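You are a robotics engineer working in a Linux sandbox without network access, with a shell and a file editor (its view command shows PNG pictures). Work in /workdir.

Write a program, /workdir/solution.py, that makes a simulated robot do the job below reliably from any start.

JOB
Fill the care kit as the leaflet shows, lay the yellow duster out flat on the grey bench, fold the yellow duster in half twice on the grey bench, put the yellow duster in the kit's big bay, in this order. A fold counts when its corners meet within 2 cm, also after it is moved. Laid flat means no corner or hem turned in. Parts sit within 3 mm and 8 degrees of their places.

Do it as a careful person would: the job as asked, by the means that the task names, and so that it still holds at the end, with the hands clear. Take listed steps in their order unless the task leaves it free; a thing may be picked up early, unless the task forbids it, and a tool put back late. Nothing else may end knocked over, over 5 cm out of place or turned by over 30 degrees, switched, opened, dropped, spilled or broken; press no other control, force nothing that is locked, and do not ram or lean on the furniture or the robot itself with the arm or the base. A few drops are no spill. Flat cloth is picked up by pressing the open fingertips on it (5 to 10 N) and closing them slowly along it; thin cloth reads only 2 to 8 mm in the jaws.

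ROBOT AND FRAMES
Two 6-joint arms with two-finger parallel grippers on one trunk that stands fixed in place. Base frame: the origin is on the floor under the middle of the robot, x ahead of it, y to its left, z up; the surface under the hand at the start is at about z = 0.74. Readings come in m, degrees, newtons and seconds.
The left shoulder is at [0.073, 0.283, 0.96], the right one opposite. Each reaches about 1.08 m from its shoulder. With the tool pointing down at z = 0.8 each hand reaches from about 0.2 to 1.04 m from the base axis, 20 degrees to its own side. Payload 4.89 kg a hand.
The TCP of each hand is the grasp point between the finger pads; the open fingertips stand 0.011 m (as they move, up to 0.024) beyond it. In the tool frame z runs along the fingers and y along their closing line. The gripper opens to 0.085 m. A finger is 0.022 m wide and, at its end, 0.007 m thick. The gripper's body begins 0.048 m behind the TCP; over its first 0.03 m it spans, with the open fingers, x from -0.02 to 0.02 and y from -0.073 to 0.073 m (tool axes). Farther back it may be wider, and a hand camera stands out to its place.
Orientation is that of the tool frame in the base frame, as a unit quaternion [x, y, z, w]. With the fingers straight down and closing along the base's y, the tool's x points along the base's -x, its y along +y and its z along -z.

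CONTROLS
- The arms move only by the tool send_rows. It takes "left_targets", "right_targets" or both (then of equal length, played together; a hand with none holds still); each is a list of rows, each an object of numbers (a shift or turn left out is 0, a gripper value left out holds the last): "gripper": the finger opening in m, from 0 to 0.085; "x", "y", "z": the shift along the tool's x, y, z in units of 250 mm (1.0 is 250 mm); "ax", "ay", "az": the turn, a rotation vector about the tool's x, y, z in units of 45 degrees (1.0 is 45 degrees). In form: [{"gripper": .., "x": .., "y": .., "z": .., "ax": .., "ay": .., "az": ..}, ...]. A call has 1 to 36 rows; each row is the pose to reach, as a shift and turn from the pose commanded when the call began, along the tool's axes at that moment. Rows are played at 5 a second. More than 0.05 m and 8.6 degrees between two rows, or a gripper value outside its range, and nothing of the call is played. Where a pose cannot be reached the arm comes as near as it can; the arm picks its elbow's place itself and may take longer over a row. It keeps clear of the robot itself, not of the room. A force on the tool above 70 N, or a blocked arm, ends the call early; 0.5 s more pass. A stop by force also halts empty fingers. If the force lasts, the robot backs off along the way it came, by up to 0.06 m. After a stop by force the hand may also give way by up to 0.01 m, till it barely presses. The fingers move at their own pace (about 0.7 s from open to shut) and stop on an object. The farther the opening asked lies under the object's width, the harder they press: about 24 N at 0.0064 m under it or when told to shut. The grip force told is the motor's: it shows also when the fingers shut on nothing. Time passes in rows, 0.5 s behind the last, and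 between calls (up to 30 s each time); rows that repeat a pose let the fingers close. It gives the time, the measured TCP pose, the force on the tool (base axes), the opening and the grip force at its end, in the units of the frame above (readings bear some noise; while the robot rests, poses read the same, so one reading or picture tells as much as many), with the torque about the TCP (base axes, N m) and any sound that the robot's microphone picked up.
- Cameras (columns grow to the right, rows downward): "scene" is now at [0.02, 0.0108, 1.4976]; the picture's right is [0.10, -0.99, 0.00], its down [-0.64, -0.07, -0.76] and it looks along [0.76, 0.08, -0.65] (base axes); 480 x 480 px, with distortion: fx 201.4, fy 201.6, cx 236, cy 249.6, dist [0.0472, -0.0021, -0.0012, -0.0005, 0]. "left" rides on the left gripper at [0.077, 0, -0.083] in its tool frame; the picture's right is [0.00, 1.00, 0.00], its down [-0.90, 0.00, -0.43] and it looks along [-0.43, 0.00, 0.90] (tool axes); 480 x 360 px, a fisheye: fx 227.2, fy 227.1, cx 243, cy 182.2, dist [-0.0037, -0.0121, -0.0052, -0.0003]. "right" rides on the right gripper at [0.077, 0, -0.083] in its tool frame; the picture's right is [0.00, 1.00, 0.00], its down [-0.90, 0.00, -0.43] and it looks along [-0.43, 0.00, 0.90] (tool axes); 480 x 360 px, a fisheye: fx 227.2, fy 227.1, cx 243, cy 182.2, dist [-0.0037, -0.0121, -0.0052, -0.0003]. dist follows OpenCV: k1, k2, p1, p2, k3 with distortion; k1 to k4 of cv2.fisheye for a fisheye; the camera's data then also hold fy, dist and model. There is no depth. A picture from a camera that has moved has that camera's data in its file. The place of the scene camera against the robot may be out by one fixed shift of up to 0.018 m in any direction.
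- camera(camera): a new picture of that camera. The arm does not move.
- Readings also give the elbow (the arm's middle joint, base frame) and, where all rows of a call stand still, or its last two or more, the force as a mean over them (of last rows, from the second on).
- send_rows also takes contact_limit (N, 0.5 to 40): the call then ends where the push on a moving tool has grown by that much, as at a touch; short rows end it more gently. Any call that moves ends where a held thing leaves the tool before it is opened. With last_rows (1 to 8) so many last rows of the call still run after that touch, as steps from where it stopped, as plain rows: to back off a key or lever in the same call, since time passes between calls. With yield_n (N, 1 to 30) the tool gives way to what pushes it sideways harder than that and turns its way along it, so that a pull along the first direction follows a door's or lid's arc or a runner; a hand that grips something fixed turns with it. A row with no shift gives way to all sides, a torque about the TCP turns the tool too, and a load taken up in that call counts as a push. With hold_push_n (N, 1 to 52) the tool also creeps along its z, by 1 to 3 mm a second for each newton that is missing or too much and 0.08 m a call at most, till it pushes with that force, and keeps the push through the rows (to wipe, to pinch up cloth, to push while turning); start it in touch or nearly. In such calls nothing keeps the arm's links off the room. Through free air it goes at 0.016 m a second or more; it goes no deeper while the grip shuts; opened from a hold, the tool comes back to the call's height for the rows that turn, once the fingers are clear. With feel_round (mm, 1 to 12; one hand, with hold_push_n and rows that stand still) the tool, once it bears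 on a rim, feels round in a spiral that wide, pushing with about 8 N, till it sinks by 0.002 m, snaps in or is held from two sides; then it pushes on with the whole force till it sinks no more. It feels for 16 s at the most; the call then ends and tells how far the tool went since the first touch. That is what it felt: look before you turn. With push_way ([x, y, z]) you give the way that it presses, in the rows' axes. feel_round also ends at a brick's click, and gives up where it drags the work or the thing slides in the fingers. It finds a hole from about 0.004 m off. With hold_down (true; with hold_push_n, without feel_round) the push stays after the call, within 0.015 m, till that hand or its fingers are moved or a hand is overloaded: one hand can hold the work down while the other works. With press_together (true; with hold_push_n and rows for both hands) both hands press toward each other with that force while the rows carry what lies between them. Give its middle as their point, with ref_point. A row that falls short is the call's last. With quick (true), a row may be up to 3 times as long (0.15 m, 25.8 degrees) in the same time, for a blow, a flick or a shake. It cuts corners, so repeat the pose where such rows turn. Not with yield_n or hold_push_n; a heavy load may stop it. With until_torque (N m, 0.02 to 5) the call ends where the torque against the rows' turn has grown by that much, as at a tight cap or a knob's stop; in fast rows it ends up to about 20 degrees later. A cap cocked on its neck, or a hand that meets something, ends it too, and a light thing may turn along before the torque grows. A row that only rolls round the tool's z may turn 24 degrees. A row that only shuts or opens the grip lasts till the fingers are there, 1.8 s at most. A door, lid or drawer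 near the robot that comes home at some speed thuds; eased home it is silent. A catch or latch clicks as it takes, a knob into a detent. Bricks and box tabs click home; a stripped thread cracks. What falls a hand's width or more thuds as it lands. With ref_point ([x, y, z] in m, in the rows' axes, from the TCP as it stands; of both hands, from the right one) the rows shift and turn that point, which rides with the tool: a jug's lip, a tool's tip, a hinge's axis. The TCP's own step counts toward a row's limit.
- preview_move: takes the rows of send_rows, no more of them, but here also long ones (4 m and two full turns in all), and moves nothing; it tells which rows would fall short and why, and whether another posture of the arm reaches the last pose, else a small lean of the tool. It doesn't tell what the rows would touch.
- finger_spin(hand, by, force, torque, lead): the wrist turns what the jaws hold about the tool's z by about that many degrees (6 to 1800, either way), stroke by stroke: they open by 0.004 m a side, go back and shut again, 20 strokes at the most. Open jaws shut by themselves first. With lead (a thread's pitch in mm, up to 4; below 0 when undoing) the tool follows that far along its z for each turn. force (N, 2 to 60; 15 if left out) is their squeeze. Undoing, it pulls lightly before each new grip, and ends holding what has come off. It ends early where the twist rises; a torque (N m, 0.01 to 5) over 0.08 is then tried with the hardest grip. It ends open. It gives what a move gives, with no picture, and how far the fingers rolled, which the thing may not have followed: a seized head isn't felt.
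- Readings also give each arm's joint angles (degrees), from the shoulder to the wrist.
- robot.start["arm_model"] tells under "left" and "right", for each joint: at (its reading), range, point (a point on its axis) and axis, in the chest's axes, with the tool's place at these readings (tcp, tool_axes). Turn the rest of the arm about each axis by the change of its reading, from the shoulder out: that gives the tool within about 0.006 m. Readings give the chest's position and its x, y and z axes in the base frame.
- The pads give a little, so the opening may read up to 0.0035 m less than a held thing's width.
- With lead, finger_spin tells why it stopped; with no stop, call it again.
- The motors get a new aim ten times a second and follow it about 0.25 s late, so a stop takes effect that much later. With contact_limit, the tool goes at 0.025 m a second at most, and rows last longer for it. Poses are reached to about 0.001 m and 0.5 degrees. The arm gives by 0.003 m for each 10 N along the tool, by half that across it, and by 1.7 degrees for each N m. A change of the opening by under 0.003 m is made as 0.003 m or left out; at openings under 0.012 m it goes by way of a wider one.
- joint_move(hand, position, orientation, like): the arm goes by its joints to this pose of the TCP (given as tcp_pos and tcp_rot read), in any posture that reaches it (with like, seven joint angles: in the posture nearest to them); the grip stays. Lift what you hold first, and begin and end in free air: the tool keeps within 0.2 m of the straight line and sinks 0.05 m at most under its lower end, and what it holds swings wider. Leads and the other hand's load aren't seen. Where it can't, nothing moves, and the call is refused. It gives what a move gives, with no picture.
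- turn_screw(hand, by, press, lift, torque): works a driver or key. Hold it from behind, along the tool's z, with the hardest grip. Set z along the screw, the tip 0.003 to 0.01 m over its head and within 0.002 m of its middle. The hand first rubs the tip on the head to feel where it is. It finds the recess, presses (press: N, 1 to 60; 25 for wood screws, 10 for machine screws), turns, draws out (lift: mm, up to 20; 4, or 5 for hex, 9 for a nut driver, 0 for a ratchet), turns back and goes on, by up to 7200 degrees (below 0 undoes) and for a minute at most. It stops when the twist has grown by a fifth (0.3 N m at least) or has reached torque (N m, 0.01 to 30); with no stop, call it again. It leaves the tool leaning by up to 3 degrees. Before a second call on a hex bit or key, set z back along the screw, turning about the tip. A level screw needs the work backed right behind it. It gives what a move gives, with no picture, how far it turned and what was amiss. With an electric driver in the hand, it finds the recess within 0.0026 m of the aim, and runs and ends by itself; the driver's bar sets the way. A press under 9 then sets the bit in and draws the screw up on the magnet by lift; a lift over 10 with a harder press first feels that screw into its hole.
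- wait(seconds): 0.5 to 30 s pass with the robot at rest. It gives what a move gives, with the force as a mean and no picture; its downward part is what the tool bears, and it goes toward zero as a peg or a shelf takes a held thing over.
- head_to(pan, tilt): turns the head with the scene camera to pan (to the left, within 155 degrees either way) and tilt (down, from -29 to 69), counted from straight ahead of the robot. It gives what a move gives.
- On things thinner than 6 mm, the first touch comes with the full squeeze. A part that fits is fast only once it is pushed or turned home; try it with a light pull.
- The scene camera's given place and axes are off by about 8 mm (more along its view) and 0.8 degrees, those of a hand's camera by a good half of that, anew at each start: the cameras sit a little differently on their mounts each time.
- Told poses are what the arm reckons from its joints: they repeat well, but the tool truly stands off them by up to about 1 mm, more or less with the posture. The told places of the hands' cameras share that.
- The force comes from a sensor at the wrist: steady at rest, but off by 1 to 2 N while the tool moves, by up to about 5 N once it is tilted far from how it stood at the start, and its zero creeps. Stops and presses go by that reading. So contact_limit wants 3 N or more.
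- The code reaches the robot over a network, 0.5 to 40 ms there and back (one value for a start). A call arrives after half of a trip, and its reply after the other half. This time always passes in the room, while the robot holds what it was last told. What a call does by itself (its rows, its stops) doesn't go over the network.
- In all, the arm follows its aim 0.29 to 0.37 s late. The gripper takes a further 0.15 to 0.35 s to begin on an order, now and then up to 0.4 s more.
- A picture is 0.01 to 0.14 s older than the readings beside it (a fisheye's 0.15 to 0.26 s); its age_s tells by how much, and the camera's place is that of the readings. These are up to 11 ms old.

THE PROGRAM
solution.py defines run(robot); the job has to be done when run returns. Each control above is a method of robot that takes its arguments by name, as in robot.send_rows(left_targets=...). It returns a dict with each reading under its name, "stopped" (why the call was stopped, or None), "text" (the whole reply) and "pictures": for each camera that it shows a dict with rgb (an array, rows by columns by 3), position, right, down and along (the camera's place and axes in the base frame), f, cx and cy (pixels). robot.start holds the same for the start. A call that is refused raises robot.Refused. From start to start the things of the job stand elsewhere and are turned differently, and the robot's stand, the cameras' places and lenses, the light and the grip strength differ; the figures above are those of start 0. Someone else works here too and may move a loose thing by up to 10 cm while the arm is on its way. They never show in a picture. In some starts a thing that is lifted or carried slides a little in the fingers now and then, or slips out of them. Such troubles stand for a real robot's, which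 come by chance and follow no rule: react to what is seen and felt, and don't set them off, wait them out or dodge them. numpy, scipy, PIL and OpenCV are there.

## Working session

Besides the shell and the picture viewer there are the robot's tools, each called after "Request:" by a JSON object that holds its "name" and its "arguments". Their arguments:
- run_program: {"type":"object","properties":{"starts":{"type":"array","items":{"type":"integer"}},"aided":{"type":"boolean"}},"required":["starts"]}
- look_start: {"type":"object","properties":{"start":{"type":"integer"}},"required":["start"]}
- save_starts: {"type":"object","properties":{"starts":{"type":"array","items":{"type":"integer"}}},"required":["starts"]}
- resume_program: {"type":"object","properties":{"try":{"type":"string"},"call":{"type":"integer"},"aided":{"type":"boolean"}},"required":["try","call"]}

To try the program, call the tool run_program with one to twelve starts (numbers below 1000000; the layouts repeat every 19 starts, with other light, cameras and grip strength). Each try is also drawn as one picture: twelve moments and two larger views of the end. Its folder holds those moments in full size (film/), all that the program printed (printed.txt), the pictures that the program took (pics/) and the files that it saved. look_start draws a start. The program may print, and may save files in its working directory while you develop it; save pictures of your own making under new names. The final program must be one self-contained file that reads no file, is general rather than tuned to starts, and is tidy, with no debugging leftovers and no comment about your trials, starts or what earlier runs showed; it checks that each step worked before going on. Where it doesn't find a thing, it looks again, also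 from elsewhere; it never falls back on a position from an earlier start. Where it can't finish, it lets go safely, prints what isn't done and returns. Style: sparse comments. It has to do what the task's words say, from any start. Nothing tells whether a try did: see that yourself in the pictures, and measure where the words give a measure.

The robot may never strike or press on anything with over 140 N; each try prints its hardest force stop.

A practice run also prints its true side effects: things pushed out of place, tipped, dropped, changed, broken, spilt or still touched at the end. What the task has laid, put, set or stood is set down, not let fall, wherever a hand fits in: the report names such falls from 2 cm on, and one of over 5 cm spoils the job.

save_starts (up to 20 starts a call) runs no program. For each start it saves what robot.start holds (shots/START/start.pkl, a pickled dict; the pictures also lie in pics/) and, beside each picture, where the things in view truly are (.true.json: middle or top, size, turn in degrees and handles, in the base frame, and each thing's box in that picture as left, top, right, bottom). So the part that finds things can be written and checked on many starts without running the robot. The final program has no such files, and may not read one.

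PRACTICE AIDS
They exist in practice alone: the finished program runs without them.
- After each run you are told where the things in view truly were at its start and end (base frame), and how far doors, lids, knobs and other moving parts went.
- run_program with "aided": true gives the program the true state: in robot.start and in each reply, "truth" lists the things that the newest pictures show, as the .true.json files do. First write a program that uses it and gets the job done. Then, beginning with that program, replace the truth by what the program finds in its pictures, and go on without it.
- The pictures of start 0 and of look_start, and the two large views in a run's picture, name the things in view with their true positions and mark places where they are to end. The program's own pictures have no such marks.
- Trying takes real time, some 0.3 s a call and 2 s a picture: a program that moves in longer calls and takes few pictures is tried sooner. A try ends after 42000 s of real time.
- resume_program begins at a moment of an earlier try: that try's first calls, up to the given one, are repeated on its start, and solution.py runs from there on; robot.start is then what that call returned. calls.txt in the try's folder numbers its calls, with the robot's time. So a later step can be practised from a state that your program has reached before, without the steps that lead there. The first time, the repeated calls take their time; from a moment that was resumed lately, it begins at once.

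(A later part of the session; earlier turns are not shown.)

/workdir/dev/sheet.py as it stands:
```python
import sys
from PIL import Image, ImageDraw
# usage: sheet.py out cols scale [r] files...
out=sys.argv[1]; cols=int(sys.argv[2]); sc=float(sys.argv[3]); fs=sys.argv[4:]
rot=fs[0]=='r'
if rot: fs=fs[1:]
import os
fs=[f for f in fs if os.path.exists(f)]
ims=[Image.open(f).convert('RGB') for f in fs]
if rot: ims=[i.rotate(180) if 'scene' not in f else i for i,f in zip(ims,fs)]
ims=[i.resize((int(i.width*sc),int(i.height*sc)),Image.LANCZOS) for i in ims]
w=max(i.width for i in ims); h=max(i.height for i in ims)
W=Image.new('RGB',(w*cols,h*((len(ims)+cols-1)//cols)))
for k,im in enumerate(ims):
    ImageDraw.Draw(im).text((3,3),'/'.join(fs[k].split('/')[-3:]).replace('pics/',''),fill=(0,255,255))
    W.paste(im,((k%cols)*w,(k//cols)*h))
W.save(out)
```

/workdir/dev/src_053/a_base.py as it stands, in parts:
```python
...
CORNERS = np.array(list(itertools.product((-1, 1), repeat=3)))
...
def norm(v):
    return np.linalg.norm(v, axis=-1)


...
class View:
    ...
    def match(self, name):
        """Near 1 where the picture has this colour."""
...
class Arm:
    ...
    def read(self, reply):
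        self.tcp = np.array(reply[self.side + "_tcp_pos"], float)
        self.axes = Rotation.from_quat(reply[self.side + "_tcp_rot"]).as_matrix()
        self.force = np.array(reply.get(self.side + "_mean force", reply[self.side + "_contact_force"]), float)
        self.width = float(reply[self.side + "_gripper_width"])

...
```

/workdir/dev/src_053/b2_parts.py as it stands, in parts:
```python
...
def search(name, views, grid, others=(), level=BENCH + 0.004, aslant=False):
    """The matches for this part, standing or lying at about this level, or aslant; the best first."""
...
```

Request:
{"name": "run_program", "arguments": {"starts": [100,101,102,103,104,105,106,107,108,109,110,111], "aided": true}}

```text
start 100: the program ran to its end; ended at 341 s after 150 calls; force stops 0; side effects: none; picture: runs/060_start100/film.png
truly, at the start (base frame, m): green wax tin middle [0.552, -0.305, 0.766], turned -106.0 degrees; red wax tin middle [0.419, -0.189, 0.766], turned 151.0 degrees; oil bottle middle [0.587, -0.181, 0.79], turned 21.0 degrees; cream filler stick middle [0.447, -0.321, 0.783], turned -81.0 degrees; orange filler stick middle [0.459, -0.265, 0.783], turned -81.0 degrees; brown filler stick middle [0.532, -0.183, 0.783], turned -81.0 degrees; black filler stick middle [0.531, -0.245, 0.783], turned -81.0 degrees; round wax brush middle [0.71, -0.241, 0.78], turned -5.0 degrees; yellow duster middle [0.524, 0.035, 0.764], its own corners [[0.578, 0.054, 0.741], [0.593, -0.029, 0.741], [0.506, 0.065, 0.807], [0.545, 0.136, 0.741]], 20% lying open; grey bench top [0.695, 0.06, 0.74], turned -90.0 degrees; kit's big bay top [0.494, 0.385, 0.746], turned -90.0 degrees; care kit tray middle [0.555, 0.385, 0.751], turned -90.0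 degrees; polish parts board middle [0.541, -0.244, 0.744], turned -81.0 degrees; care kit leaflet middle [0.842, 0.028, 0.873], turned -84.0 degrees
truly, at the end (base frame, m): green wax tin middle [0.552, -0.305, 0.766], turned -106.0 degrees; red wax tin middle [0.419, -0.189, 0.766], turned 151.0 degrees; oil bottle middle [0.587, -0.181, 0.79], turned 21.0 degrees; cream filler stick middle [0.447, -0.321, 0.783], turned -81.0 degrees; orange filler stick middle [0.459, -0.265, 0.783], turned -81.0 degrees; brown filler stick middle [0.532, -0.183, 0.783], turned -81.0 degrees; black filler stick middle [0.531, -0.245, 0.783], turned -81.0 degrees; round wax brush middle [0.71, -0.241, 0.78], turned -5.0 degrees; yellow duster middle [0.487, 0.383, 0.75], its own corners [[0.403, 0.315, 0.749], [0.405, 0.318, 0.761], [0.413, 0.318, 0.759], [0.403, 0.32, 0.747]], 27% lying open; grey bench top [0.695, 0.06, 0.74], turned -90.0 degrees; kit's big bay top [0.494, 0.385, 0.746], turned -90.0 degrees; care kit tray middle [0.555, 0.385, 0.751], turned -90.0 degrees

start 101: the program ran to its end; ended at 716 s after 282 calls; force stops 0; side effects: none; picture: runs/060_start101/film.png
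truly, at the start (base frame, m): green wax tin middle [0.892, -0.367, 0.763], turned -48.0 degrees; red wax tin middle [0.668, -0.29, 0.766], turned -83.0 degrees; oil bottle middle [0.802, -0.335, 0.79], turned -70.0 degrees; cream filler stick middle [0.617, -0.42, 0.783], turned -97.0 degrees; orange filler stick middle [0.643, -0.369, 0.783], turned -97.0 degrees; brown filler stick middle [0.736, -0.309, 0.783], turned -97.0 degrees; black filler stick middle [0.719, -0.37, 0.783], turned -97.0 degrees; round wax brush middle [0.81, -0.434, 0.788], turned -83.0 degrees; yellow duster middle [0.729, -0.073, 0.761], its own corners [[0.77, -0.007, 0.741], [0.832, -0.083, 0.743], [0.684, -0.052, 0.79], [0.663, 0.025, 0.741]], 21% lying open; grey bench top [0.895, -0.04, 0.74], turned -90.0 degrees; kit's big bay top [0.694, 0.285, 0.746], turned -90.0 degrees; care kit tray middle [0.755, 0.285, 0.751], turned -90.0 degrees; polish parts board middle [0.728, -0.371, 0.744], turned -97.0 degrees
truly, at the end (base frame, m): green wax tin middle [0.892, -0.367, 0.763], turned -48.0 degrees; red wax tin middle [0.668, -0.29, 0.766], turned -83.0 degrees; oil bottle middle [0.803, -0.335, 0.79], turned -70.0 degrees; cream filler stick middle [0.617, -0.42, 0.783], turned -97.0 degrees; orange filler stick middle [0.643, -0.369, 0.783], turned -97.0 degrees; brown filler stick middle [0.756, -0.308, 0.756], turned -99.0 degrees; black filler stick middle [0.719, -0.37, 0.783], turned -97.0 degrees; round wax brush middle [0.81, -0.434, 0.788], turned -83.0 degrees; yellow duster middle [0.695, 0.282, 0.75], its own corners [[0.615, 0.356, 0.752], [0.635, 0.354, 0.76], [0.616, 0.35, 0.747], [0.618, 0.359, 0.751]], 26% lying open; grey bench top [0.895, -0.04, 0.74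], turned -90.0 degrees; kit's big bay top [0.694, 0.285, 0.746], turned -90.0 degrees; care kit tray middle [0.755, 0.285, 0.751], turned -90.0 degrees

start 102: the program ran to its end; ended at 372 s after 160 calls; force stops 0; side effects: none; picture: runs/060_start102/film.png
truly, at the start (base frame, m): green wax tin middle [0.569, -0.404, 0.766], turned 20.0 degrees; red wax tin middle [0.388, -0.284, 0.766], turned -99.0 degrees; oil bottle middle [0.499, -0.431, 0.79], turned 47.0 degrees; cream filler stick middle [0.413, -0.422, 0.783], turned -88.0 degrees; orange filler stick middle [0.432, -0.368, 0.783], turned -88.0 degrees; brown filler stick middle [0.515, -0.295, 0.783], turned -88.0 degrees; black filler stick middle [0.507, -0.358, 0.783], turned -88.0 degrees; round wax brush middle [0.703, -0.298, 0.78], turned 75.0 degrees; yellow duster middle [0.47, -0.079, 0.758], its own corners [[0.526, -0.047, 0.741], [0.581, -0.102, 0.741], [0.399, -0.061, 0.741], [0.449, 0.019, 0.741]], 23% lying open; grey bench top [0.695, -0.04, 0.74], turned -90.0 degrees; kit's big bay top [0.494, 0.285, 0.746], turned -90.0 degrees; polish parts board middle [0.517, -0.357, 0.744], turned -88.0 degrees; care kit tray middle [0.555, 0.285, 0.751], turned -90.0 degrees; care kit leaflet middle [0.85, 0.002, 0.873], turned -88.0 degrees
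truly, at the end (base frame, m): green wax tin middle [0.569, -0.404, 0.766], turned 20.0 degrees; red wax tin middle [0.388, -0.284, 0.766], turned -99.0 degrees; oil bottle middle [0.499, -0.431, 0.79], turned 47.0 degrees; cream filler stick middle [0.413, -0.422, 0.783], turned -88.0 degrees; orange filler stick middle [0.432, -0.368, 0.783], turned -88.0 degrees; brown filler stick middle [0.515, -0.295, 0.783], turned -88.0 degrees; black filler stick middle [0.507, -0.358, 0.783], turned -88.0 degrees; round wax brush middle [0.703, -0.298, 0.78], turned 75.0 degrees; yellow duster middle [0.489, 0.276, 0.75], its own corners [[0.417, 0.35, 0.747], [0.416, 0.358, 0.747], [0.418, 0.358, 0.754], [0.435, 0.355, 0.754]], 26% lying open; grey bench top [0.695, -0.04, 0.74], turned -90.0 degrees; kit's big bay top [0.494, 0.285, 0.746], turned -90.0 degrees; care kit tray middle [0.555, 0.285, 0.751], turned -90.0 degrees; polish parts board middle [0.517, -0.357, 0.744], turned -88.0 degrees

start 103: the program ran to its end; ended at 449 s after 182 calls; force stops 0; side effects: none; picture: runs/060_start103/film.png
truly, at the start (base frame, m): green wax tin middle [0.798, -0.359, 0.766], turned 40.0 degrees; red wax tin middle [0.527, -0.306, 0.766], turned -83.0 degrees; oil bottle middle [0.595, -0.258, 0.79], turned -162.0 degrees; cream filler stick middle [0.571, -0.386, 0.783], turned -88.0 degrees; orange filler stick middle [0.589, -0.331, 0.783], turned -88.0 degrees; brown filler stick middle [0.671, -0.257, 0.783], turned -88.0 degrees; black filler stick middle [0.663, -0.32, 0.783], turned -88.0 degrees; round wax brush middle [0.492, -0.362, 0.78], turned 65.0 degrees; yellow duster middle [0.574, 0.037, 0.761], its own corners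 [[0.627, 0.062, 0.741], [0.672, -0.006, 0.741], [0.542, 0.08, 0.784], [0.516, 0.113, 0.741]], 20% lying open; grey bench top [0.795, 0.01, 0.74], turned -90.0 degrees; kit's big bay top [0.594, 0.335, 0.746], turned -90.0 degrees; polish parts board middle [0.673, -0.319, 0.744], turned -88.0 degrees; care kit tray middle [0.655, 0.335, 0.751], turned -90.0 degrees
truly, at the end (base frame, m): green wax tin middle [0.798, -0.359, 0.766], turned 40.0 degrees; red wax tin middle [0.527, -0.306, 0.766], turned -83.0 degrees; oil bottle middle [0.595, -0.258, 0.79], turned -162.0 degrees; cream filler stick middle [0.571, -0.386, 0.783], turned -88.0 degrees; orange filler stick middle [0.589, -0.331, 0.783], turned -88.0 degrees; brown filler stick middle [0.671, -0.257, 0.783], turned -88.0 degrees; black filler stick middle [0.663, -0.32, 0.783], turned -88.0 degrees; round wax brush middle [0.492, -0.362, 0.78], turned 65.0 degrees; yellow duster middle [0.581, 0.332, 0.75], its own corners [[0.502, 0.265, 0.756], [0.499, 0.27, 0.755], [0.499, 0.272, 0.747], [0.506, 0.259, 0.756]], 26% lying open; grey bench top [0.795, 0.01, 0.74], turned -90.0 degrees; kit's big bay top [0.594, 0.335, 0.746], turned -90.0 degrees; care kit tray middle [0.655, 0.335, 0.751], turned -90.0 degrees

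start 104: the program ran to its end; ended at 390 s after 166 calls; force stops 0; side effects: none; picture: runs/060_start104/film.png
truly, at the start (base frame, m): green wax tin middle [0.76, -0.415, 0.766], turned 0.0 degrees; red wax tin middle [0.51, -0.291, 0.766], turned -68.0 degrees; oil bottle middle [0.752, -0.339, 0.79], turned -177.0 degrees; cream filler stick middle [0.533, -0.435, 0.783], turned -85.0 degrees; orange filler stick middle [0.548, -0.379, 0.783], turned -85.0 degrees; brown filler stick middle [0.626, -0.302, 0.783], turned -85.0 degrees; black filler stick middle [0.622, -0.365, 0.783], turned -85.0 degrees; round wax brush middle [0.681, -0.296, 0.788], turned -171.0 degrees; yellow duster middle [0.623, -0.025, 0.763], its own corners [[0.66, 0.036, 0.741], [0.718, -0.036, 0.742], [0.592, -0.006, 0.794], [0.532, 0.024, 0.742]], 18% lying open; grey bench top [0.795, -0.04, 0.74], turned -90.0 degrees; kit's big bay top [0.594, 0.285, 0.746], turned -90.0 degrees; polish parts board middle [0.632, -0.364, 0.744], turned -85.0 degrees; care kit tray middle [0.655, 0.285, 0.751], turned -90.0 degrees
truly, at the end (base frame, m): green wax tin middle [0.76, -0.415, 0.766], turned 0.0 degrees; red wax tin middle [0.51, -0.291, 0.766], turned -68.0 degrees; oil bottle middle [0.752, -0.339, 0.79], turned -177.0 degrees; cream filler stick middle [0.533, -0.435, 0.783], turned -85.0 degrees; orange filler stick middle [0.548, -0.379, 0.783], turned -85.0 degrees; brown filler stick middle [0.626, -0.302, 0.783], turned -85.0 degrees; black filler stick middle [0.622, -0.365, 0.783], turned -85.0 degrees; round wax brush middle [0.681, -0.296, 0.788], turned -171.0 degrees; yellow duster middle [0.592, 0.287, 0.751], its own corners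 [[0.514, 0.353, 0.749], [0.525, 0.364, 0.757], [0.514, 0.361, 0.752], [0.514, 0.36, 0.75]], 25% lying open; grey bench top [0.795, -0.04, 0.74], turned -90.0 degrees; kit's big bay top [0.594, 0.285, 0.746], turned -90.0 degrees; care kit tray middle [0.655, 0.285, 0.751], turned -90.0 degrees

start 105: the program ran to its end; ended at 528 s after 207 calls; force stops 0; side effects: duster is still touched; picture: runs/060_start105/film.png
truly, at the start (base frame, m): green wax tin middle [0.633, -0.327, 0.766], turned 154.0 degrees; red wax tin middle [0.395, -0.347, 0.763], turned 18.0 degrees; oil bottle middle [0.602, -0.246, 0.79], turned -179.0 degrees; cream filler stick middle [0.457, -0.381, 0.783], turned -86.0 degrees; orange filler stick middle [0.473, -0.325, 0.783], turned -86.0 degrees; brown filler stick middle [0.552, -0.249, 0.783], turned -86.0 degrees; black filler stick middle [0.547, -0.312, 0.783], turned -86.0 degrees; round wax brush middle [0.745, -0.252, 0.753], turned -85.0 degrees; yellow duster middle [0.538, -0.035, 0.762], its own corners [[0.598, 0.028, 0.741], [0.641, -0.07, 0.745], [0.504, -0.014, 0.798], [0.517, 0.04, 0.744]], 21% lying open; grey bench top [0.695, 0.01, 0.74], turned -90.0 degrees; kit's big bay top [0.494, 0.335, 0.746], turned -90.0 degrees; care kit tray middle [0.555, 0.335, 0.751], turned -90.0 degrees; care kit leaflet middle [0.852, 0.115, 0.873], turned -94.0 degrees; polish parts board middle [0.557, -0.311, 0.744], turned -86.0 degrees
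truly, at the end (base frame, m): green wax tin middle [0.633, -0.327, 0.766], turned 154.0 degrees; red wax tin middle [0.395, -0.347, 0.763], turned 18.0 degrees; oil bottle middle [0.602, -0.246, 0.79], turned -179.0 degrees; cream filler stick middle [0.457, -0.381, 0.783], turned -86.0 degrees; orange filler stick middle [0.473, -0.325, 0.783], turned -86.0 degrees; brown filler stick middle [0.552, -0.249, 0.783], turned -86.0 degrees; black filler stick middle [0.547, -0.312, 0.783], turned -86.0 degrees; round wax brush middle [0.745, -0.252, 0.753], turned -85.0 degrees; yellow duster middle [0.394, -0.01, 0.744], its own corners [[0.322, -0.074, 0.767], [0.325, -0.07, 0.722], [0.323, -0.071, 0.722], [0.318, -0.07, 0.745]], 25% lying open; grey bench top [0.695, 0.01, 0.74], turned -90.0 degrees; kit's big bay top [0.494, 0.335, 0.746], turned -90.0 degrees; polish parts board middle [0.557, -0.311, 0.744], turned -86.0 degrees; care kit tray middle [0.555, 0.335, 0.751], turned -90.0 degrees

start 106: the program ran to its end; ended at 342 s after 150 calls; force stops 0; side effects: none; picture: runs/060_start106/film.png
truly, at the start (base frame, m): green wax tin middle [0.825, -0.434, 0.763], turned 112.0 degrees; red wax tin middle [0.499, -0.298, 0.763], turned -103.0 degrees; oil bottle middle [0.699, -0.366, 0.79], turned -109.0 degrees; cream filler stick middle [0.554, -0.436, 0.783], turned -92.0 degrees; orange filler stick middle [0.576, -0.383, 0.783], turned -92.0 degrees; brown filler stick middle [0.664, -0.316, 0.783], turned -92.0 degrees; black filler stick middle [0.651, -0.378, 0.783], turned -92.0 degrees; round wax brush middle [0.759, -0.3, 0.788], turned 135.0 degrees; yellow duster middle [0.597, -0.011, 0.762], its own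 corners [[0.666, 0.018, 0.741], [0.667, -0.083, 0.741], [0.595, 0.016, 0.801], [0.629, 0.089, 0.741]], 19% lying open; grey bench top [0.795, -0.04, 0.74], turned -90.0 degrees; kit's big bay top [0.594, 0.285, 0.746], turned -90.0 degrees; polish parts board middle [0.661, -0.378, 0.744], turned -92.0 degrees; care kit tray middle [0.655, 0.285, 0.751], turned -90.0 degrees; care kit leaflet middle [0.946, 0.034, 0.873], turned -87.0 degrees
truly, at the end (base frame, m): green wax tin middle [0.825, -0.434, 0.763], turned 112.0 degrees; red wax tin middle [0.499, -0.298, 0.763], turned -103.0 degrees; oil bottle middle [0.699, -0.366, 0.79], turned -109.0 degrees; cream filler stick middle [0.554, -0.436, 0.783], turned -92.0 degrees; orange filler stick middle [0.576, -0.383, 0.783], turned -92.0 degrees; brown filler stick middle [0.664, -0.316, 0.783], turned -92.0 degrees; black filler stick middle [0.651, -0.378, 0.783], turned -92.0 degrees; round wax brush middle [0.759, -0.3, 0.788], turned 135.0 degrees; yellow duster middle [0.593, 0.29, 0.749], its own corners [[0.515, 0.362, 0.748], [0.514, 0.359, 0.747], [0.521, 0.361, 0.753], [0.513, 0.362, 0.75]], 26% lying open; grey bench top [0.795, -0.04, 0.74], turned -90.0 degrees; kit's big bay top [0.594, 0.285, 0.746], turned -90.0 degrees; care kit tray middle [0.655, 0.285, 0.751], turned -90.0 degrees

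start 107: the program ran to its end; ended at 345 s after 150 calls; force stops 0; side effects: none; picture: runs/060_start107/film.png
truly, at the start (base frame, m): green wax tin middle [0.908, -0.16, 0.766], turned 33.0 degrees; red wax tin middle [0.697, -0.173, 0.766], turned 14.0 degrees; oil bottle middle [0.554, -0.174, 0.757], turned -93.0 degrees; cream filler stick middle [0.66, -0.286, 0.783], turned -92.0 degrees; orange filler stick middle [0.682, -0.233, 0.783], turned -92.0 degrees; brown filler stick middle [0.77, -0.166, 0.783], turned -92.0 degrees; black filler stick middle [0.758, -0.228, 0.783], turned -92.0 degrees; round wax brush middle [0.82, -0.233, 0.788], turned -114.0 degrees; yellow duster middle [0.669, 0.15, 0.76], its own corners [[0.712, 0.197, 0.741], [0.767, 0.139, 0.741], [0.623, 0.169, 0.782], [0.61, 0.225, 0.741]], 20% lying open; grey bench top [0.895, 0.11, 0.74], turned -90.0 degrees; kit's big bay top [0.694, 0.435, 0.746], turned -90.0 degrees; care kit tray middle [0.755, 0.435, 0.751], turned -90.0 degrees; polish parts board middle [0.768, -0.228, 0.744], turned -92.0 degrees
truly, at the end (base frame, m): green wax tin middle [0.908, -0.16, 0.766], turned 33.0 degrees; red wax tin middle [0.697, -0.173, 0.766], turned 14.0 degrees; oil bottle middle [0.554, -0.174, 0.757], turned -93.0 degrees; cream filler stick middle [0.66, -0.286, 0.783], turned -92.0 degrees; orange filler stick middle [0.682, -0.233, 0.783], turned -92.0 degrees; brown filler stick middle [0.77, -0.166, 0.783], turned -92.0 degrees; black filler stick middle [0.758, -0.228, 0.783], turned -92.0 degrees; round wax brush middle [0.82, -0.233, 0.788], turned -114.0 degrees; yellow duster middle [0.691, 0.437, 0.75], its own corners [[0.62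, 0.362, 0.747], [0.619, 0.357, 0.749], [0.613, 0.361, 0.749], [0.628, 0.363, 0.763]], 27% lying open; grey bench top [0.895, 0.11, 0.74], turned -90.0 degrees; kit's big bay top [0.694, 0.435, 0.746], turned -90.0 degrees; care kit tray middle [0.755, 0.435, 0.751], turned -90.0 degrees; care kit leaflet middle [1.073, 0.176, 0.873], turned -89.0 degrees

start 108: the program ran to its end; ended at 418 s after 176 calls; force stops 0; side effects: none; picture: runs/060_start108/film.png
truly, at the start (base frame, m): green wax tin middle [0.822, -0.387, 0.764], turned -54.0 degrees; red wax tin middle [0.495, -0.331, 0.762], turned -44.0 degrees; oil bottle middle [0.753, -0.297, 0.79], turned -44.0 degrees; cream filler stick middle [0.559, -0.367, 0.783], turned -92.0 degrees; orange filler stick middle [0.581, -0.314, 0.783], turned -92.0 degrees; brown filler stick middle [0.668, -0.248, 0.783], turned -92.0 degrees; black filler stick middle [0.656, -0.309, 0.783], turned -92.0 degrees; round wax brush middle [0.706, -0.23, 0.788], turned -180.0 degrees; yellow duster middle [0.633, 0.066, 0.764], its own corners [[0.704, 0.089, 0.741], [0.706, -0.004, 0.745], [0.587, 0.086, 0.793], [0.652, 0.161, 0.741]], 19% lying open; grey bench top [0.795, 0.01, 0.74], turned -90.0 degrees; kit's big bay top [0.594, 0.335, 0.746], turned -90.0 degrees; polish parts board middle [0.666, -0.31, 0.744], turned -92.0 degrees; care kit tray middle [0.655, 0.335, 0.751], turned -90.0 degrees; care kit leaflet middle [0.95, -0.017, 0.873], turned -90.0 degrees
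truly, at the end (base frame, m): green wax tin middle [0.822, -0.387, 0.764], turned -54.0 degrees; red wax tin middle [0.495, -0.331, 0.762], turned -44.0 degrees; oil bottle middle [0.753, -0.297, 0.79], turned -44.0 degrees; cream filler stick middle [0.559, -0.367, 0.783], turned -92.0 degrees; orange filler stick middle [0.581, -0.314, 0.783], turned -92.0 degrees; brown filler stick middle [0.668, -0.248, 0.783], turned -92.0 degrees; black filler stick middle [0.656, -0.309, 0.783], turned -92.0 degrees; round wax brush middle [0.706, -0.23, 0.788], turned -180.0 degrees; yellow duster middle [0.594, 0.332, 0.75], its own corners [[0.511, 0.259, 0.75], [0.527, 0.257, 0.756], [0.518, 0.262, 0.747], [0.518, 0.258, 0.748]], 26% lying open; grey bench top [0.795, 0.01, 0.74], turned -90.0 degrees; kit's big bay top [0.594, 0.335, 0.746], turned -90.0 degrees; care kit tray middle [0.655, 0.335, 0.751], turned -90.0 degrees

start 109: the program ran to its end; ended at 410 s after 166 calls; force stops 0; side effects: duster is still touched; picture: runs/060_start109/film.png
truly, at the start (base frame, m): green wax tin middle [0.723, -0.33, 0.766], turned -153.0 degrees; red wax tin middle [0.561, -0.363, 0.766], turned 90.0 degrees; oil bottle middle [0.75, -0.236, 0.79], turned -74.0 degrees; cream filler stick middle [0.515, -0.362, 0.783], turned -92.0 degrees; orange filler stick middle [0.537, -0.309, 0.783], turned -92.0 degrees; brown filler stick middle [0.624, -0.242, 0.783], turned -92.0 degrees; black filler stick middle [0.612, -0.303, 0.783], turned -92.0 degrees; round wax brush middle [0.654, -0.379, 0.788], turned 129.0 degrees; yellow duster middle [0.576, 0.027, 0.759], its own corners [[0.637, 0.057, 0.741], [0.66, -0.037, 0.741], [0.581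, 0.069, 0.79], [0.558, 0.101, 0.741]], 20% lying open; grey bench top [0.795, 0.01, 0.74], turned -90.0 degrees; kit's big bay top [0.594, 0.335, 0.746], turned -90.0 degrees; polish parts board middle [0.622, -0.304, 0.744], turned -92.0 degrees; care kit tray middle [0.655, 0.335, 0.751], turned -90.0 degrees
truly, at the end (base frame, m): green wax tin middle [0.723, -0.33, 0.766], turned -153.0 degrees; red wax tin middle [0.561, -0.363, 0.766], turned 90.0 degrees; oil bottle middle [0.75, -0.236, 0.79], turned -74.0 degrees; cream filler stick middle [0.515, -0.362, 0.783], turned -92.0 degrees; orange filler stick middle [0.537, -0.309, 0.783], turned -92.0 degrees; brown filler stick middle [0.624, -0.242, 0.783], turned -92.0 degrees; black filler stick middle [0.612, -0.303, 0.783], turned -92.0 degrees; round wax brush middle [0.654, -0.379, 0.788], turned 129.0 degrees; yellow duster middle [0.584, 0.331, 0.755], its own corners [[0.506, 0.252, 0.752], [0.512, 0.262, 0.75], [0.513, 0.269, 0.747], [0.505, 0.261, 0.783]], 27% lying open; grey bench top [0.795, 0.01, 0.74], turned -90.0 degrees; kit's big bay top [0.594, 0.335, 0.746], turned -90.0 degrees; care kit tray middle [0.655, 0.335, 0.751], turned -90.0 degrees

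start 110: the program ran to its end; ended at 359 s after 150 calls; force stops 0; side effects: none; picture: runs/060_start110/film.png
truly, at the start (base frame, m): green wax tin middle [0.665, -0.286, 0.766], turned 21.0 degrees; red wax tin middle [0.477, -0.132, 0.766], turned -179.0 degrees; oil bottle middle [0.82, -0.216, 0.757], turned 90.0 degrees; cream filler stick middle [0.5, -0.277, 0.783], turned -90.0 degrees; orange filler stick middle [0.52, -0.223, 0.783], turned -90.0 degrees; brown filler stick middle [0.605, -0.153, 0.783], turned -90.0 degrees; black filler stick middle [0.595, -0.215, 0.783], turned -90.0 degrees; round wax brush middle [0.745, -0.151, 0.788], turned -141.0 degrees; yellow duster middle [0.579, 0.161, 0.761], its own corners [[0.636, 0.185, 0.741], [0.66, 0.102, 0.741], [0.574, 0.181, 0.803], [0.603, 0.251, 0.741]], 20% lying open; grey bench top [0.745, 0.11, 0.74], turned -90.0 degrees; kit's big bay top [0.544, 0.435, 0.746], turned -90.0 degrees; care kit tray middle [0.605, 0.435, 0.751], turned -90.0 degrees; polish parts board middle [0.605, -0.215, 0.744], turned -90.0 degrees
truly, at the end (base frame, m): green wax tin middle [0.665, -0.286, 0.766], turned 21.0 degrees; red wax tin middle [0.477, -0.132, 0.766], turned -179.0 degrees; oil bottle middle [0.82, -0.216, 0.757], turned 90.0 degrees; cream filler stick middle [0.5, -0.277, 0.783], turned -90.0 degrees; orange filler stick middle [0.52, -0.223, 0.783], turned -90.0 degrees; brown filler stick middle [0.605, -0.153, 0.783], turned -90.0 degrees; black filler stick middle [0.595, -0.215, 0.783], turned -90.0 degrees; round wax brush middle [0.745, -0.151, 0.788], turned -141.0 degrees; yellow duster middle [0.542, 0.431, 0.75], its own corners [[0.471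, 0.353, 0.748], [0.463, 0.361, 0.751], [0.467, 0.363, 0.752], [0.47, 0.356, 0.747]], 27% lying open; grey bench top [0.745, 0.11, 0.74], turned -90.0 degrees; kit's big bay top [0.544, 0.435, 0.746], turned -90.0 degrees; care kit tray middle [0.605, 0.435, 0.751], turned -90.0 degrees

start 111: the program ran to its end; ended at 357 s after 150 calls; force stops 0; side effects: none; picture: runs/060_start111/film.png
truly, at the start (base frame, m): green wax tin middle [0.597, -0.483, 0.766], turned -116.0 degrees; red wax tin middle [0.458, -0.332, 0.766], turned 123.0 degrees; oil bottle middle [0.714, -0.4, 0.79], turned 72.0 degrees; cream filler stick middle [0.485, -0.467, 0.783], turned -94.0 degrees; orange filler stick middle [0.508, -0.415, 0.783], turned -94.0 degrees; brown filler stick middle [0.598, -0.351, 0.783], turned -94.0 degrees; black filler stick middle [0.584, -0.412, 0.783], turned -94.0 degrees; round wax brush middle [0.789, -0.342, 0.753], turned -94.0 degrees; yellow duster middle [0.611, -0.104, 0.762], its own corners [[0.687, -0.065, 0.741], [0.695, -0.168, 0.749], [0.573, -0.056, 0.77], [0.602, -0.026, 0.741]], 19% lying open; grey bench top [0.745, -0.09, 0.74], turned -90.0 degrees; kit's big bay top [0.544, 0.235, 0.746], turned -90.0 degrees; care kit tray middle [0.605, 0.235, 0.751], turned -90.0 degrees; polish parts board middle [0.594, -0.413, 0.744], turned -94.0 degrees; care kit leaflet middle [0.926, -0.045, 0.873], turned -87.0 degrees
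truly, at the end (base frame, m): green wax tin middle [0.597, -0.483, 0.766], turned -116.0 degrees; red wax tin middle [0.458, -0.332, 0.766], turned 123.0 degrees; oil bottle middle [0.714, -0.4, 0.79], turned 72.0 degrees; cream filler stick middle [0.485, -0.467, 0.783], turned -94.0 degrees; orange filler stick middle [0.508, -0.415, 0.783], turned -94.0 degrees; brown filler stick middle [0.598, -0.351, 0.783], turned -94.0 degrees; black filler stick middle [0.584, -0.412, 0.783], turned -94.0 degrees; round wax brush middle [0.789, -0.342, 0.753], turned -94.0 degrees; yellow duster middle [0.542, 0.236, 0.749], its own corners [[0.464, 0.312, 0.75], [0.464, 0.307, 0.747], [0.471, 0.305, 0.754], [0.461, 0.308, 0.751]], 26% lying open; grey bench top [0.745, -0.09, 0.74], turned -90.0 degrees; kit's big bay top [0.544, 0.235, 0.746], turned -90.0 degrees; care kit tray middle [0.605, 0.235, 0.751], turned -90.0 degrees; polish parts board middle [0.594, -0.413, 0.744], turned -94.0 degrees
```

```bash
cd /workdir; cat > dev/st.py <<'E'
import sys,glob,re,numpy as np
# per stage: corners relative to their mean (x,y) and height, sorted by final height order
for d in sorted(glob.glob(f'/workdir/runs/{sys.argv[1]}_start*'),key=lambda d:int(d.split('start')[1])):
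    if sys.argv[2:] and d.split('start')[1] not in sys.argv[2:]: continue
    L=open(d+'/log.txt').read().split('\n'); print(d.split('start')[1],'drags',sum('DRAG' in l for l in L),'unfurl',sum('UNFURL' in l for l in L),[re.search(r'area (\S+)',l)[1] for l in L if 'LOOK spread' in l])
    rows=[]
    for i,l in enumerate(L):
        m=re.search(r'SNAP (\S+) (\[\[.*?\]\]) \(.*?\) (\[.*?\]) (\[\[.*\]\])',l)
        if m: rows.append((m[1],np.array(eval(m[2])),(np.array(eval(m[3]))*1e4).astype(int).tolist()))
        elif 'LOOK' in l and 'LOOK spread' not in l and 'LOOK fold ' not in l: rows.append((l.split('LOOK ')[1].split()[0],np.array(eval(re.match(r'\s*CORNERS (.*) quad',L[i+1])[1])),''))
        elif 'FAIL' in l or 'Error' in l: rows.append((l,None,''))
    order=None
    for t,C,w in rows:
        if C is None: print('    ',t[:150]); continue
        D=np.linalg.norm(C[:,None]-C,axis=2).max()
        if D>100: continue
        if order is None: order=np.argsort(C[:,2]+0.01*np.arange(4)) if t!='laid' else None
    fin=[C for t,C,w in rows if t=='fold_again' and np.ptp(C[:,0])<60]
    order=np.argsort(fin[0][:,2]) if fin else np.arange(4)
    for t,C,w in rows:
        if C is None: continue
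        D=np.linalg.norm(C[:,None]-C,axis=2).max()
        if D>100 or t=='freed' and 0: continue
        C=C[order]; print('   %-10s %4.1f'%(t,D),' '.join('(%3d %3d %3d)'%tuple(c-[*C[0,:2],740]) for c in C),w if t in('scooped',) else '')
E
python3 dev/st.py 060
```

```text
100 drags 3 unfurl 0 ['0.19', '0.55', '0.81', '1.03']
   laid       59.4 (  0   0   1) ( -2   8   9) (-42  -1  39) (-41   1  44) 
   freed      17.2 (  0   0   1) ( -1   8   3) (-10   2  14) ( -2   2  18) 
   fold_again 17.2 (  0   0   1) ( -1   8   3) (-10   2  14) ( -2   2  18) 
   stow       16.4 (  0   0   1) (  2  -7   3) ( 10   0  14) (  2  -2  17) 
   scooped    11.2 (  0   0  37) ( -2  -7  41) (  1  -3  40) ( -3  -4  47) [39, 39]
   laid       11.4 (  0   0  45) (  1  -7  50) (  3  -3  47) (  2  -5  55) 
   freed      16.4 (  0   0   7) (  0  -6  10) ( 11  -2  19) (  3  -2  22) 
   stow       16.4 (  0   0   7) (  0  -6  10) ( 11  -2  19) (  3  -2  22) 
   stroked    15.7 (  0   0   7) (  0  -5   9) ( 10  -2  19) (  2  -2  21) 
101 drags 11 unfurl 0 ['0.19', '0.47', '0.46', '0.63', '0.38', '0.73', '0.88', '0.95', '0.97', '0.96', '0.82', '1.04']
   laid       60.9 (  0   0   1) (-41   1  46) ( -4  -9   7) (-41   9  37) 
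   freed      24.8 (  0   0   1) (  5  -5   5) ( -4  -9   5) (-17   2  14) 
   fold_again 24.8 (  0   0   1) (  5  -5   5) ( -4  -9   5) (-17   2  14) 
   stow       24.0 (  0   0   1) ( -4   4   4) (  4   9   4) ( 17  -2  14) 
   scooped    15.5 (  0   0  31) ( -3   3  44) (  0   7  33) (  3   0  30) [39, 44]
   laid       16.1 (  0   0  36) (  2   3  49) (  1   8  38) (  2   1  33) 
   freed      24.2 (  0   0   7) (  0   6  13) (  2   9  12) ( 20   4  20) 
   stow       24.2 (  0   0   7) (  0   6  13) (  2   9  12) ( 20   4  20) 
   stroked    23.4 (  0   0   7) ( -1   6  12) (  2   9  11) ( 19   4  20) 
102 drags 4 unfurl 0 ['0.22', '0.22', '0.70', '0.92', '1.03']
   laid       60.4 (  0   0   1) ( -2 -11   2) (-42  -4  37) (-41 -11  44) 
   freedA     18.2 (  0   0   1) ( -1 -11   1) (-15  -1   7) (  0  -9  12) 
   fold_again 18.2 (  0   0   1) ( -1 -11   1) (-15  -1   7) (  0  -9  12) 
   stow       18.8 (  0   0   1) (  3  12   1) ( 17   1   7) (  2   9  12) 
   scooped    15.3 (  0   0  32) ( -2   9  38) (  4   2  30) ( -3   6  43) [41, 41]
   laid       14.3 (  0   0  36) (  0   9  43) (  2   3  32) (  2   6  46) 
   freedA     21.5 (  0   0   7) ( -1   9   8) ( 19   4  14) (  4   8  19) 
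   stow       21.5 (  0   0   7) ( -1   9   8) ( 19   4  14) (  4   8  19) 
   stroked    20.5 (  0   0   7) ( -1   8   7) ( 18   5  14) (  1   8  14) 
103 drags 4 unfurl 0 ['0.18', '0.44', '0.86', '0.84', '1.02']
   laid       47.4 (  0   0   1) ( -5   8   7) (-31  14  34) (-33   9  30) 
   freed      16.2 (  0   0   1) ( -4   8   4) ( -1  15   7) ( -8  12   8) 
   fold_again 16.2 (  0   0   1) ( -4   8   4) ( -1  15   7) ( -8  12   8) 
   stow       17.2 (  0   0   1) (  5  -9   4) (  2 -16   7) (  9 -12   8) 
   scooped    33.9 (  0   0  30) ( -1  -5  36) (-12   9  55) (-13  -4  61) [136, 72]
   laid       33.3 (  0   0  35) (  2  -5  40) (  0   8  62) (  1  -4  68) 
   freed      15.0 (  0   0  15) (  1  -3  18) ( -1  -2  27) (  2 -10  26) 
   stow       15.0 (  0   0  15) (  1  -3  18) ( -1  -2  27) (  2 -10  26) 
   stroked    17.3 (  0   0   7) (  0  -2  15) (  3  -7  16) (  7 -13  16) 
104 drags 3 unfurl 0 ['0.16', '0.60', '0.82', '1.02']
   laid       47.2 (  0   0   3) ( -3  -8   4) (-30 -10  38) (-31  -2  34) 
   freed      12.8 (  0   0   1) ( -3  -9   2) (  4 -12   3) ( -5  -7   5) 
   fold_again 12.8 (  0   0   1) ( -3  -9   2) (  4 -12   3) ( -5  -7   5) 
   stow       11.6 (  0   0   1) (  4   9   1) ( -3  11   3) (  7   7   5) 
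   scooped    22.2 (  0   0  26) (  1   7  26) (  0   8  24) ( -5  12  44) [49, 133]
   laid       22.9 (  0   0  28) (  0   6  28) (  0   8  29) (  2  11  48) 
   freed      22.1 (  0   0  13) (  5   7  16) (  3   9  17) ( 12  11  28) 
   stow       22.1 (  0   0  13) (  5   7  16) (  3   9  17) ( 12  11  28) 
   stroked    17.5 (  0   0   9) (  0   7  10) (  0   8  12) ( 11  11  17) 
105 drags 7 unfurl 1 ['0.22', '0.40', '0.39', '0.40', '0.37', '0.38', '0.54', '0.62', '1.02']
     [206 527s 2209r] FAILED the fingers do not get all its layers
   laid       48.1 (  0   0   1) (  0   1   5) (-27 -12  39) (-29   0  17) 
   freedA     32.6 (  0   0   1) (  1   2   2) (  3  -2  18) (-23   0  24) 
   fold_again 32.6 (  0   0   1) (  1   2   2) (  3  -2  18) (-23   0  24) 
   stow       31.9 (  0   0   1) ( -1  -2   2) ( -3   2  17) ( 22   0  24) 
106 drags 3 unfurl 0 ['0.17', '0.76', '0.98', '1.03']
   laid       45.5 (  0   0   2) ( -3  -5  11) (-29  -1  37) (-31   3  32) 
   freed       9.9 (  0   0   1) ( -1  -5   2) (  5  -3   2) ( -3   0   7) 
   fold_again  9.9 (  0   0   1) ( -1  -5   2) (  5  -3   2) ( -3   0   7) 
   stow       10.3 (  0   0   1) (  1   5   2) ( -4   4   3) (  5   1   7) 
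   scooped    10.9 (  0   0  32) (  0   5  33) ( -3   3  42) (  0   1  37) [40, 45]
   laid       11.4 (  0   0  37) (  0   5  38) (  1   3  48) (  3   1  42) 
   freed       9.7 (  0   0   7) (  1   2   8) ( -2   2  10) (  7   0  13) 
   stow        9.7 (  0   0   7) (  1   2   8) ( -2   2  10) (  7   0  13) 
   stroked     9.4 (  0   0   7) (  1   3   8) ( -1   3  10) (  7   2  13) 
107 drags 3 unfurl 0 ['0.18', '0.48', '0.78', '1.03']
   laid       57.7 (  0   0   1) ( -1   7   5) (-37   5  45) (-37  -8  15) 
   freed      33.4 (  0   0   1) (  0   8   2) (  7   8   3) (-18  -5  21) 
   fold_again 33.4 (  0   0   1) (  0   8   2) (  7   8   3) (-18  -5  21) 
   stow       33.7 (  0   0   1) (  0  -7   2) ( -8  -7   4) ( 18   6  21) 
   scooped    13.2 (  0   0  32) (  0  -7  33) ( -4  -6  43) (  1   3  35) [40, 40]
   laid       10.3 (  0   0  32) (  1  -7  33) (  0  -2  42) (  2   1  36) 
   freed      22.3 (  0   0   7) (  0  -5   9) ( -6  -1  11) ( 12   1  24) 
   stow       22.3 (  0   0   7) (  0  -5   9) ( -6  -1  11) ( 12   1  24) 
   stroked    20.6 (  0   0   7) ( -1  -5   9) ( -7  -1   9) (  8   1  23) 
108 drags 5 unfurl 0 ['0.17', '0.21', '0.54', '0.64', '0.99', '1.04']
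   laid       54.3 (  0   0   1) (  0   3   6) (-33   3  44) (-34   2  34) 
   freedA     17.9 (  0   0   1) ( -1   4   2) ( 10   3   3) ( -6   4  11) 
   fold_again 17.9 (  0   0   1) ( -1   4   2) ( 10   3   3) ( -6   4  11) 
   stow       16.2 (  0   0   1) (  1  -4   3) (-10  -4   3) (  5  -4   9) 
   scooped    16.1 (  0   0  30) (  1  -4  31) ( -5  -3  45) (  1  -4  34) [47, 40]
   laid       16.4 (  0   0  35) (  1  -4  37) (  2  -3  51) (  3  -5  38) 
   freedA     17.3 (  0   0   7) (  0  -4   8) ( -7  -2  10) (  9  -5  16) 
   stow       17.3 (  0   0   7) (  0  -4   8) ( -7  -2  10) (  9  -5  16) 
   stroked    17.2 (  0   0   7) (  0  -4   8) ( -7  -3  10) (  9  -5  16) 
109 drags 4 unfurl 0 ['0.19', '0.46', '0.86', '0.95', '1.02']
   laid       44.2 (  0   0   1) ( -2   8   7) (-26   7  36) (-27   0  33) 
   freed      13.2 (  0   0   1) ( -2   8   4) (  7  10   6) (  1   5   7) 
   fold_again 13.2 (  0   0   1) ( -2   8   4) (  7  10   6) (  1   5   7) 
   stow       13.6 (  0   0   1) (  2  -9   4) ( -7 -11   5) ( -1  -5   7) 
   scooped    15.8 (  0   0  33) (  0  -8  34) ( -5  -9  45) ( -3  -6  44) [39, 39]
   laid       16.4 (  0   0  37) (  1  -9  39) (  1 -10  50) (  3  -6  48) 
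   freed      12.4 (  0   0   7) (  0  -8  10) ( -3 -11  12) (  2  -8  13) 
   stow       12.4 (  0   0   7) (  0  -8  10) ( -3 -11  12) (  2  -8  13) 
   stroked    37.7 (  0   0   7) ( -1  -7  10) ( -7 -17  12) ( -8  -8  43) 
110 drags 3 unfurl 0 ['0.18', '0.69', '0.75', '1.02']
   laid       43.0 (  0   0   1) ( -4   4   5) (-25  -8  35) (-26 -12  32) 
   freed      18.2 (  0   0   1) ( -4   4   2) (  9  -4   5) (  5  -9  11) 
   fold_again 18.2 (  0   0   1) ( -4   4   2) (  9  -4   5) (  5  -9  11) 
   stow       15.8 (  0   0   1) (  4  -5   2) ( -8   4   5) ( -4   8   6) 
   scooped    19.5 (  0   0  35) (  1  -4  34) ( -4   7  47) ( -3  10  47) [40, 40]
   laid       19.2 (  0   0  38) (  0  -5  37) (  1   6  51) (  2   9  50) 
   freed      11.5 (  0   0   7) (  1  -3   8) ( -7   5  10) ( -2   7  12) 
   stow       11.5 (  0   0   7) (  1  -3   8) ( -7   5  10) ( -2   7  12) 
   stroked    11.7 (  0   0   7) (  1  -3   8) ( -7   5  11) ( -3   7  12) 
111 drags 3 unfurl 0 ['0.17', '0.64', '0.96', '1.02']
   laid       56.1 (  0   0   2) ( -2  -6   8) (-36   0  45) (-38   3  39) 
   freedA     12.2 (  0   0   1) ( -2  -6   4) (  6  -2   4) ( -5   0   9) 
   fold_again 12.2 (  0   0   1) ( -2  -6   4) (  6  -2   4) ( -5   0   9) 
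   stow       11.2 (  0   0   1) (  3   6   4) ( -5   2   4) (  5  -1   8) 
   scooped    12.8 (  0   0  35) (  1   6  37) ( -4   2  47) (  2   0  41) [53, 40]
   laid       11.4 (  0   0  41) (  1   6  42) (  2   2  52) (  4   0  44) 
   freedA     10.9 (  0   0   7) (  0   5  10) ( -3   1  11) (  7  -2  14) 
   stow       10.9 (  0   0   7) (  0   5  10) ( -3   1  11) (  7  -2  14) 
   stroked    10.9 (  0   0   7) (  0   5  10) ( -3   1  11) (  7  -2  14) 
```

```bash
cd /workdir && cat > dev/st2.py <<'E'
import sys,glob,re,numpy as np
# the two held corners through fold 2, relative to the nearer hand's fingertips; first the one that ends on top
for d in sorted(glob.glob(f'/workdir/runs/{sys.argv[1]}_start*'),key=lambda d:int(d.split('start')[1])):
    L=open(d+'/log.txt').read().split('\n')
    fl=[l for l in L if 'LOOK spread' in l][-1]
    i=[k for k,l in enumerate(L) if 'LOOK fold ' in l]
    if not i: continue
    S=np.array(eval(re.match(r'\s*CORNERS (.*) quad',L[i[0]+1])[1])); near=np.argsort(S[:,0])[:2]; near=near[np.argsort(S[near,2])]
    out=['%s flat top %s strip %s'%(d.split('start')[1],fl.split()[-1],(S[near]-[*S[near[0],:2],740]).tolist())]
    n=0
    for l in L:
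        m=re.search(r'SNAP (\S+) (\[\[.*?\]\]) \(.*?\) (\[.*?\]) (\[\[.*\]\])',l)
        if m and n<2:
            C,w,H=(np.array(eval(x)) for x in m.groups()[1:]); k=np.argmin(abs(H[:,1]-C[near,1].mean())); sg=1-2*k
            out.append('%s %s %s %s'%(m[1],'LR'[k],(w*1e4).astype(int).tolist() if n==0 else '',((C[near]-H[k])*[1,sg,1]).tolist())); n+=1
    print(' | '.join(out))
E
python3 dev/st2.py 060; python3 dev/sheet.py dev/a.png 6 0.55 $(for s in 105 107 101; do for k in 00 01 02; do echo runs/060_start$s/snap$k.png; done; done; for s in 106; do for k in 00 01 02; do echo runs/060_start$s/snap$k.png; done; done)
```

```text
100 flat top 0.75 strip [[0, 0, 1], [5, 4, 2]] | scooped L [23, 23] [[-11, 3, 22], [-12, 5, 28]] | laid L  [[-1, 3, 25], [0, 5, 30]]
101 flat top 0.752 strip [[0, 0, 1], [0, -13, 8]] | scooped R [28, 28] [[-11, -8, 24], [-15, -1, 33]] | laid R  [[0, -9, 26], [0, -1, 35]]
102 flat top 0.747 strip [[0, 0, 1], [-3, -8, 2]] | scooped R [33, 22] [[-10, 1, 21], [-12, 7, 28]] | laid R  [[-1, 1, 23], [0, 8, 30]]
103 flat top 0.751 strip [[0, 0, 2], [-1, 5, 5]] | scooped L [23, 23] [[-9, 8, 18], [-10, 13, 22]] | laid L  [[-1, 8, 20], [1, 13, 24]]
104 flat top 0.747 strip [[0, 0, 1], [-3, -7, 3]] | scooped R [32, 23] [[-10, 5, 20], [-11, 12, 25]] | laid R  [[-1, 5, 22], [0, 13, 26]]
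105 flat top 0.751 strip [[0, 0, 1], [8, -3, 4]] | scooped L [32, 32] [[-3, 9, 5], [-11, -3, 26]] | laid L  [[-1, 10, 7], [1, -2, 29]]
106 flat top 0.746 strip [[0, 0, 1], [1, -6, 6]] | scooped R [28, 28] [[-9, 4, 19], [-11, 8, 25]] | laid R  [[-1, 4, 22], [1, 8, 27]]
107 flat top 0.751 strip [[0, 0, 1], [-3, 10, 3]] | scooped L [32, 23] [[-2, -3, 2], [-14, 8, 31]] | laid L  [[-2, -4, 2], [-2, 9, 32]]
108 flat top 0.746 strip [[0, 0, 1], [-4, 4, 4]] | scooped L [25, 27] [[-8, 6, 18], [-12, 7, 29]] | laid L  [[-1, 7, 20], [0, 8, 30]]
109 flat top 0.752 strip [[0, 0, 8], [-2, 8, 12]] | scooped L [25, 28] [[-10, 4, 20], [-10, 11, 24]] | laid L  [[0, 4, 23], [1, 11, 26]]
110 flat top 0.753 strip [[0, 0, 1], [2, 5, 1]] | scooped L [23, 28] [[-10, 4, 20], [-11, 7, 23]] | laid L  [[0, 4, 22], [1, 8, 25]]
111 flat top 0.748 strip [[0, 0, 1], [0, -6, 3]] | scooped R [27, 25] [[-10, 5, 22], [-12, 8, 28]] | laid R  [[-1, 4, 24], [1, 7, 30]]
```

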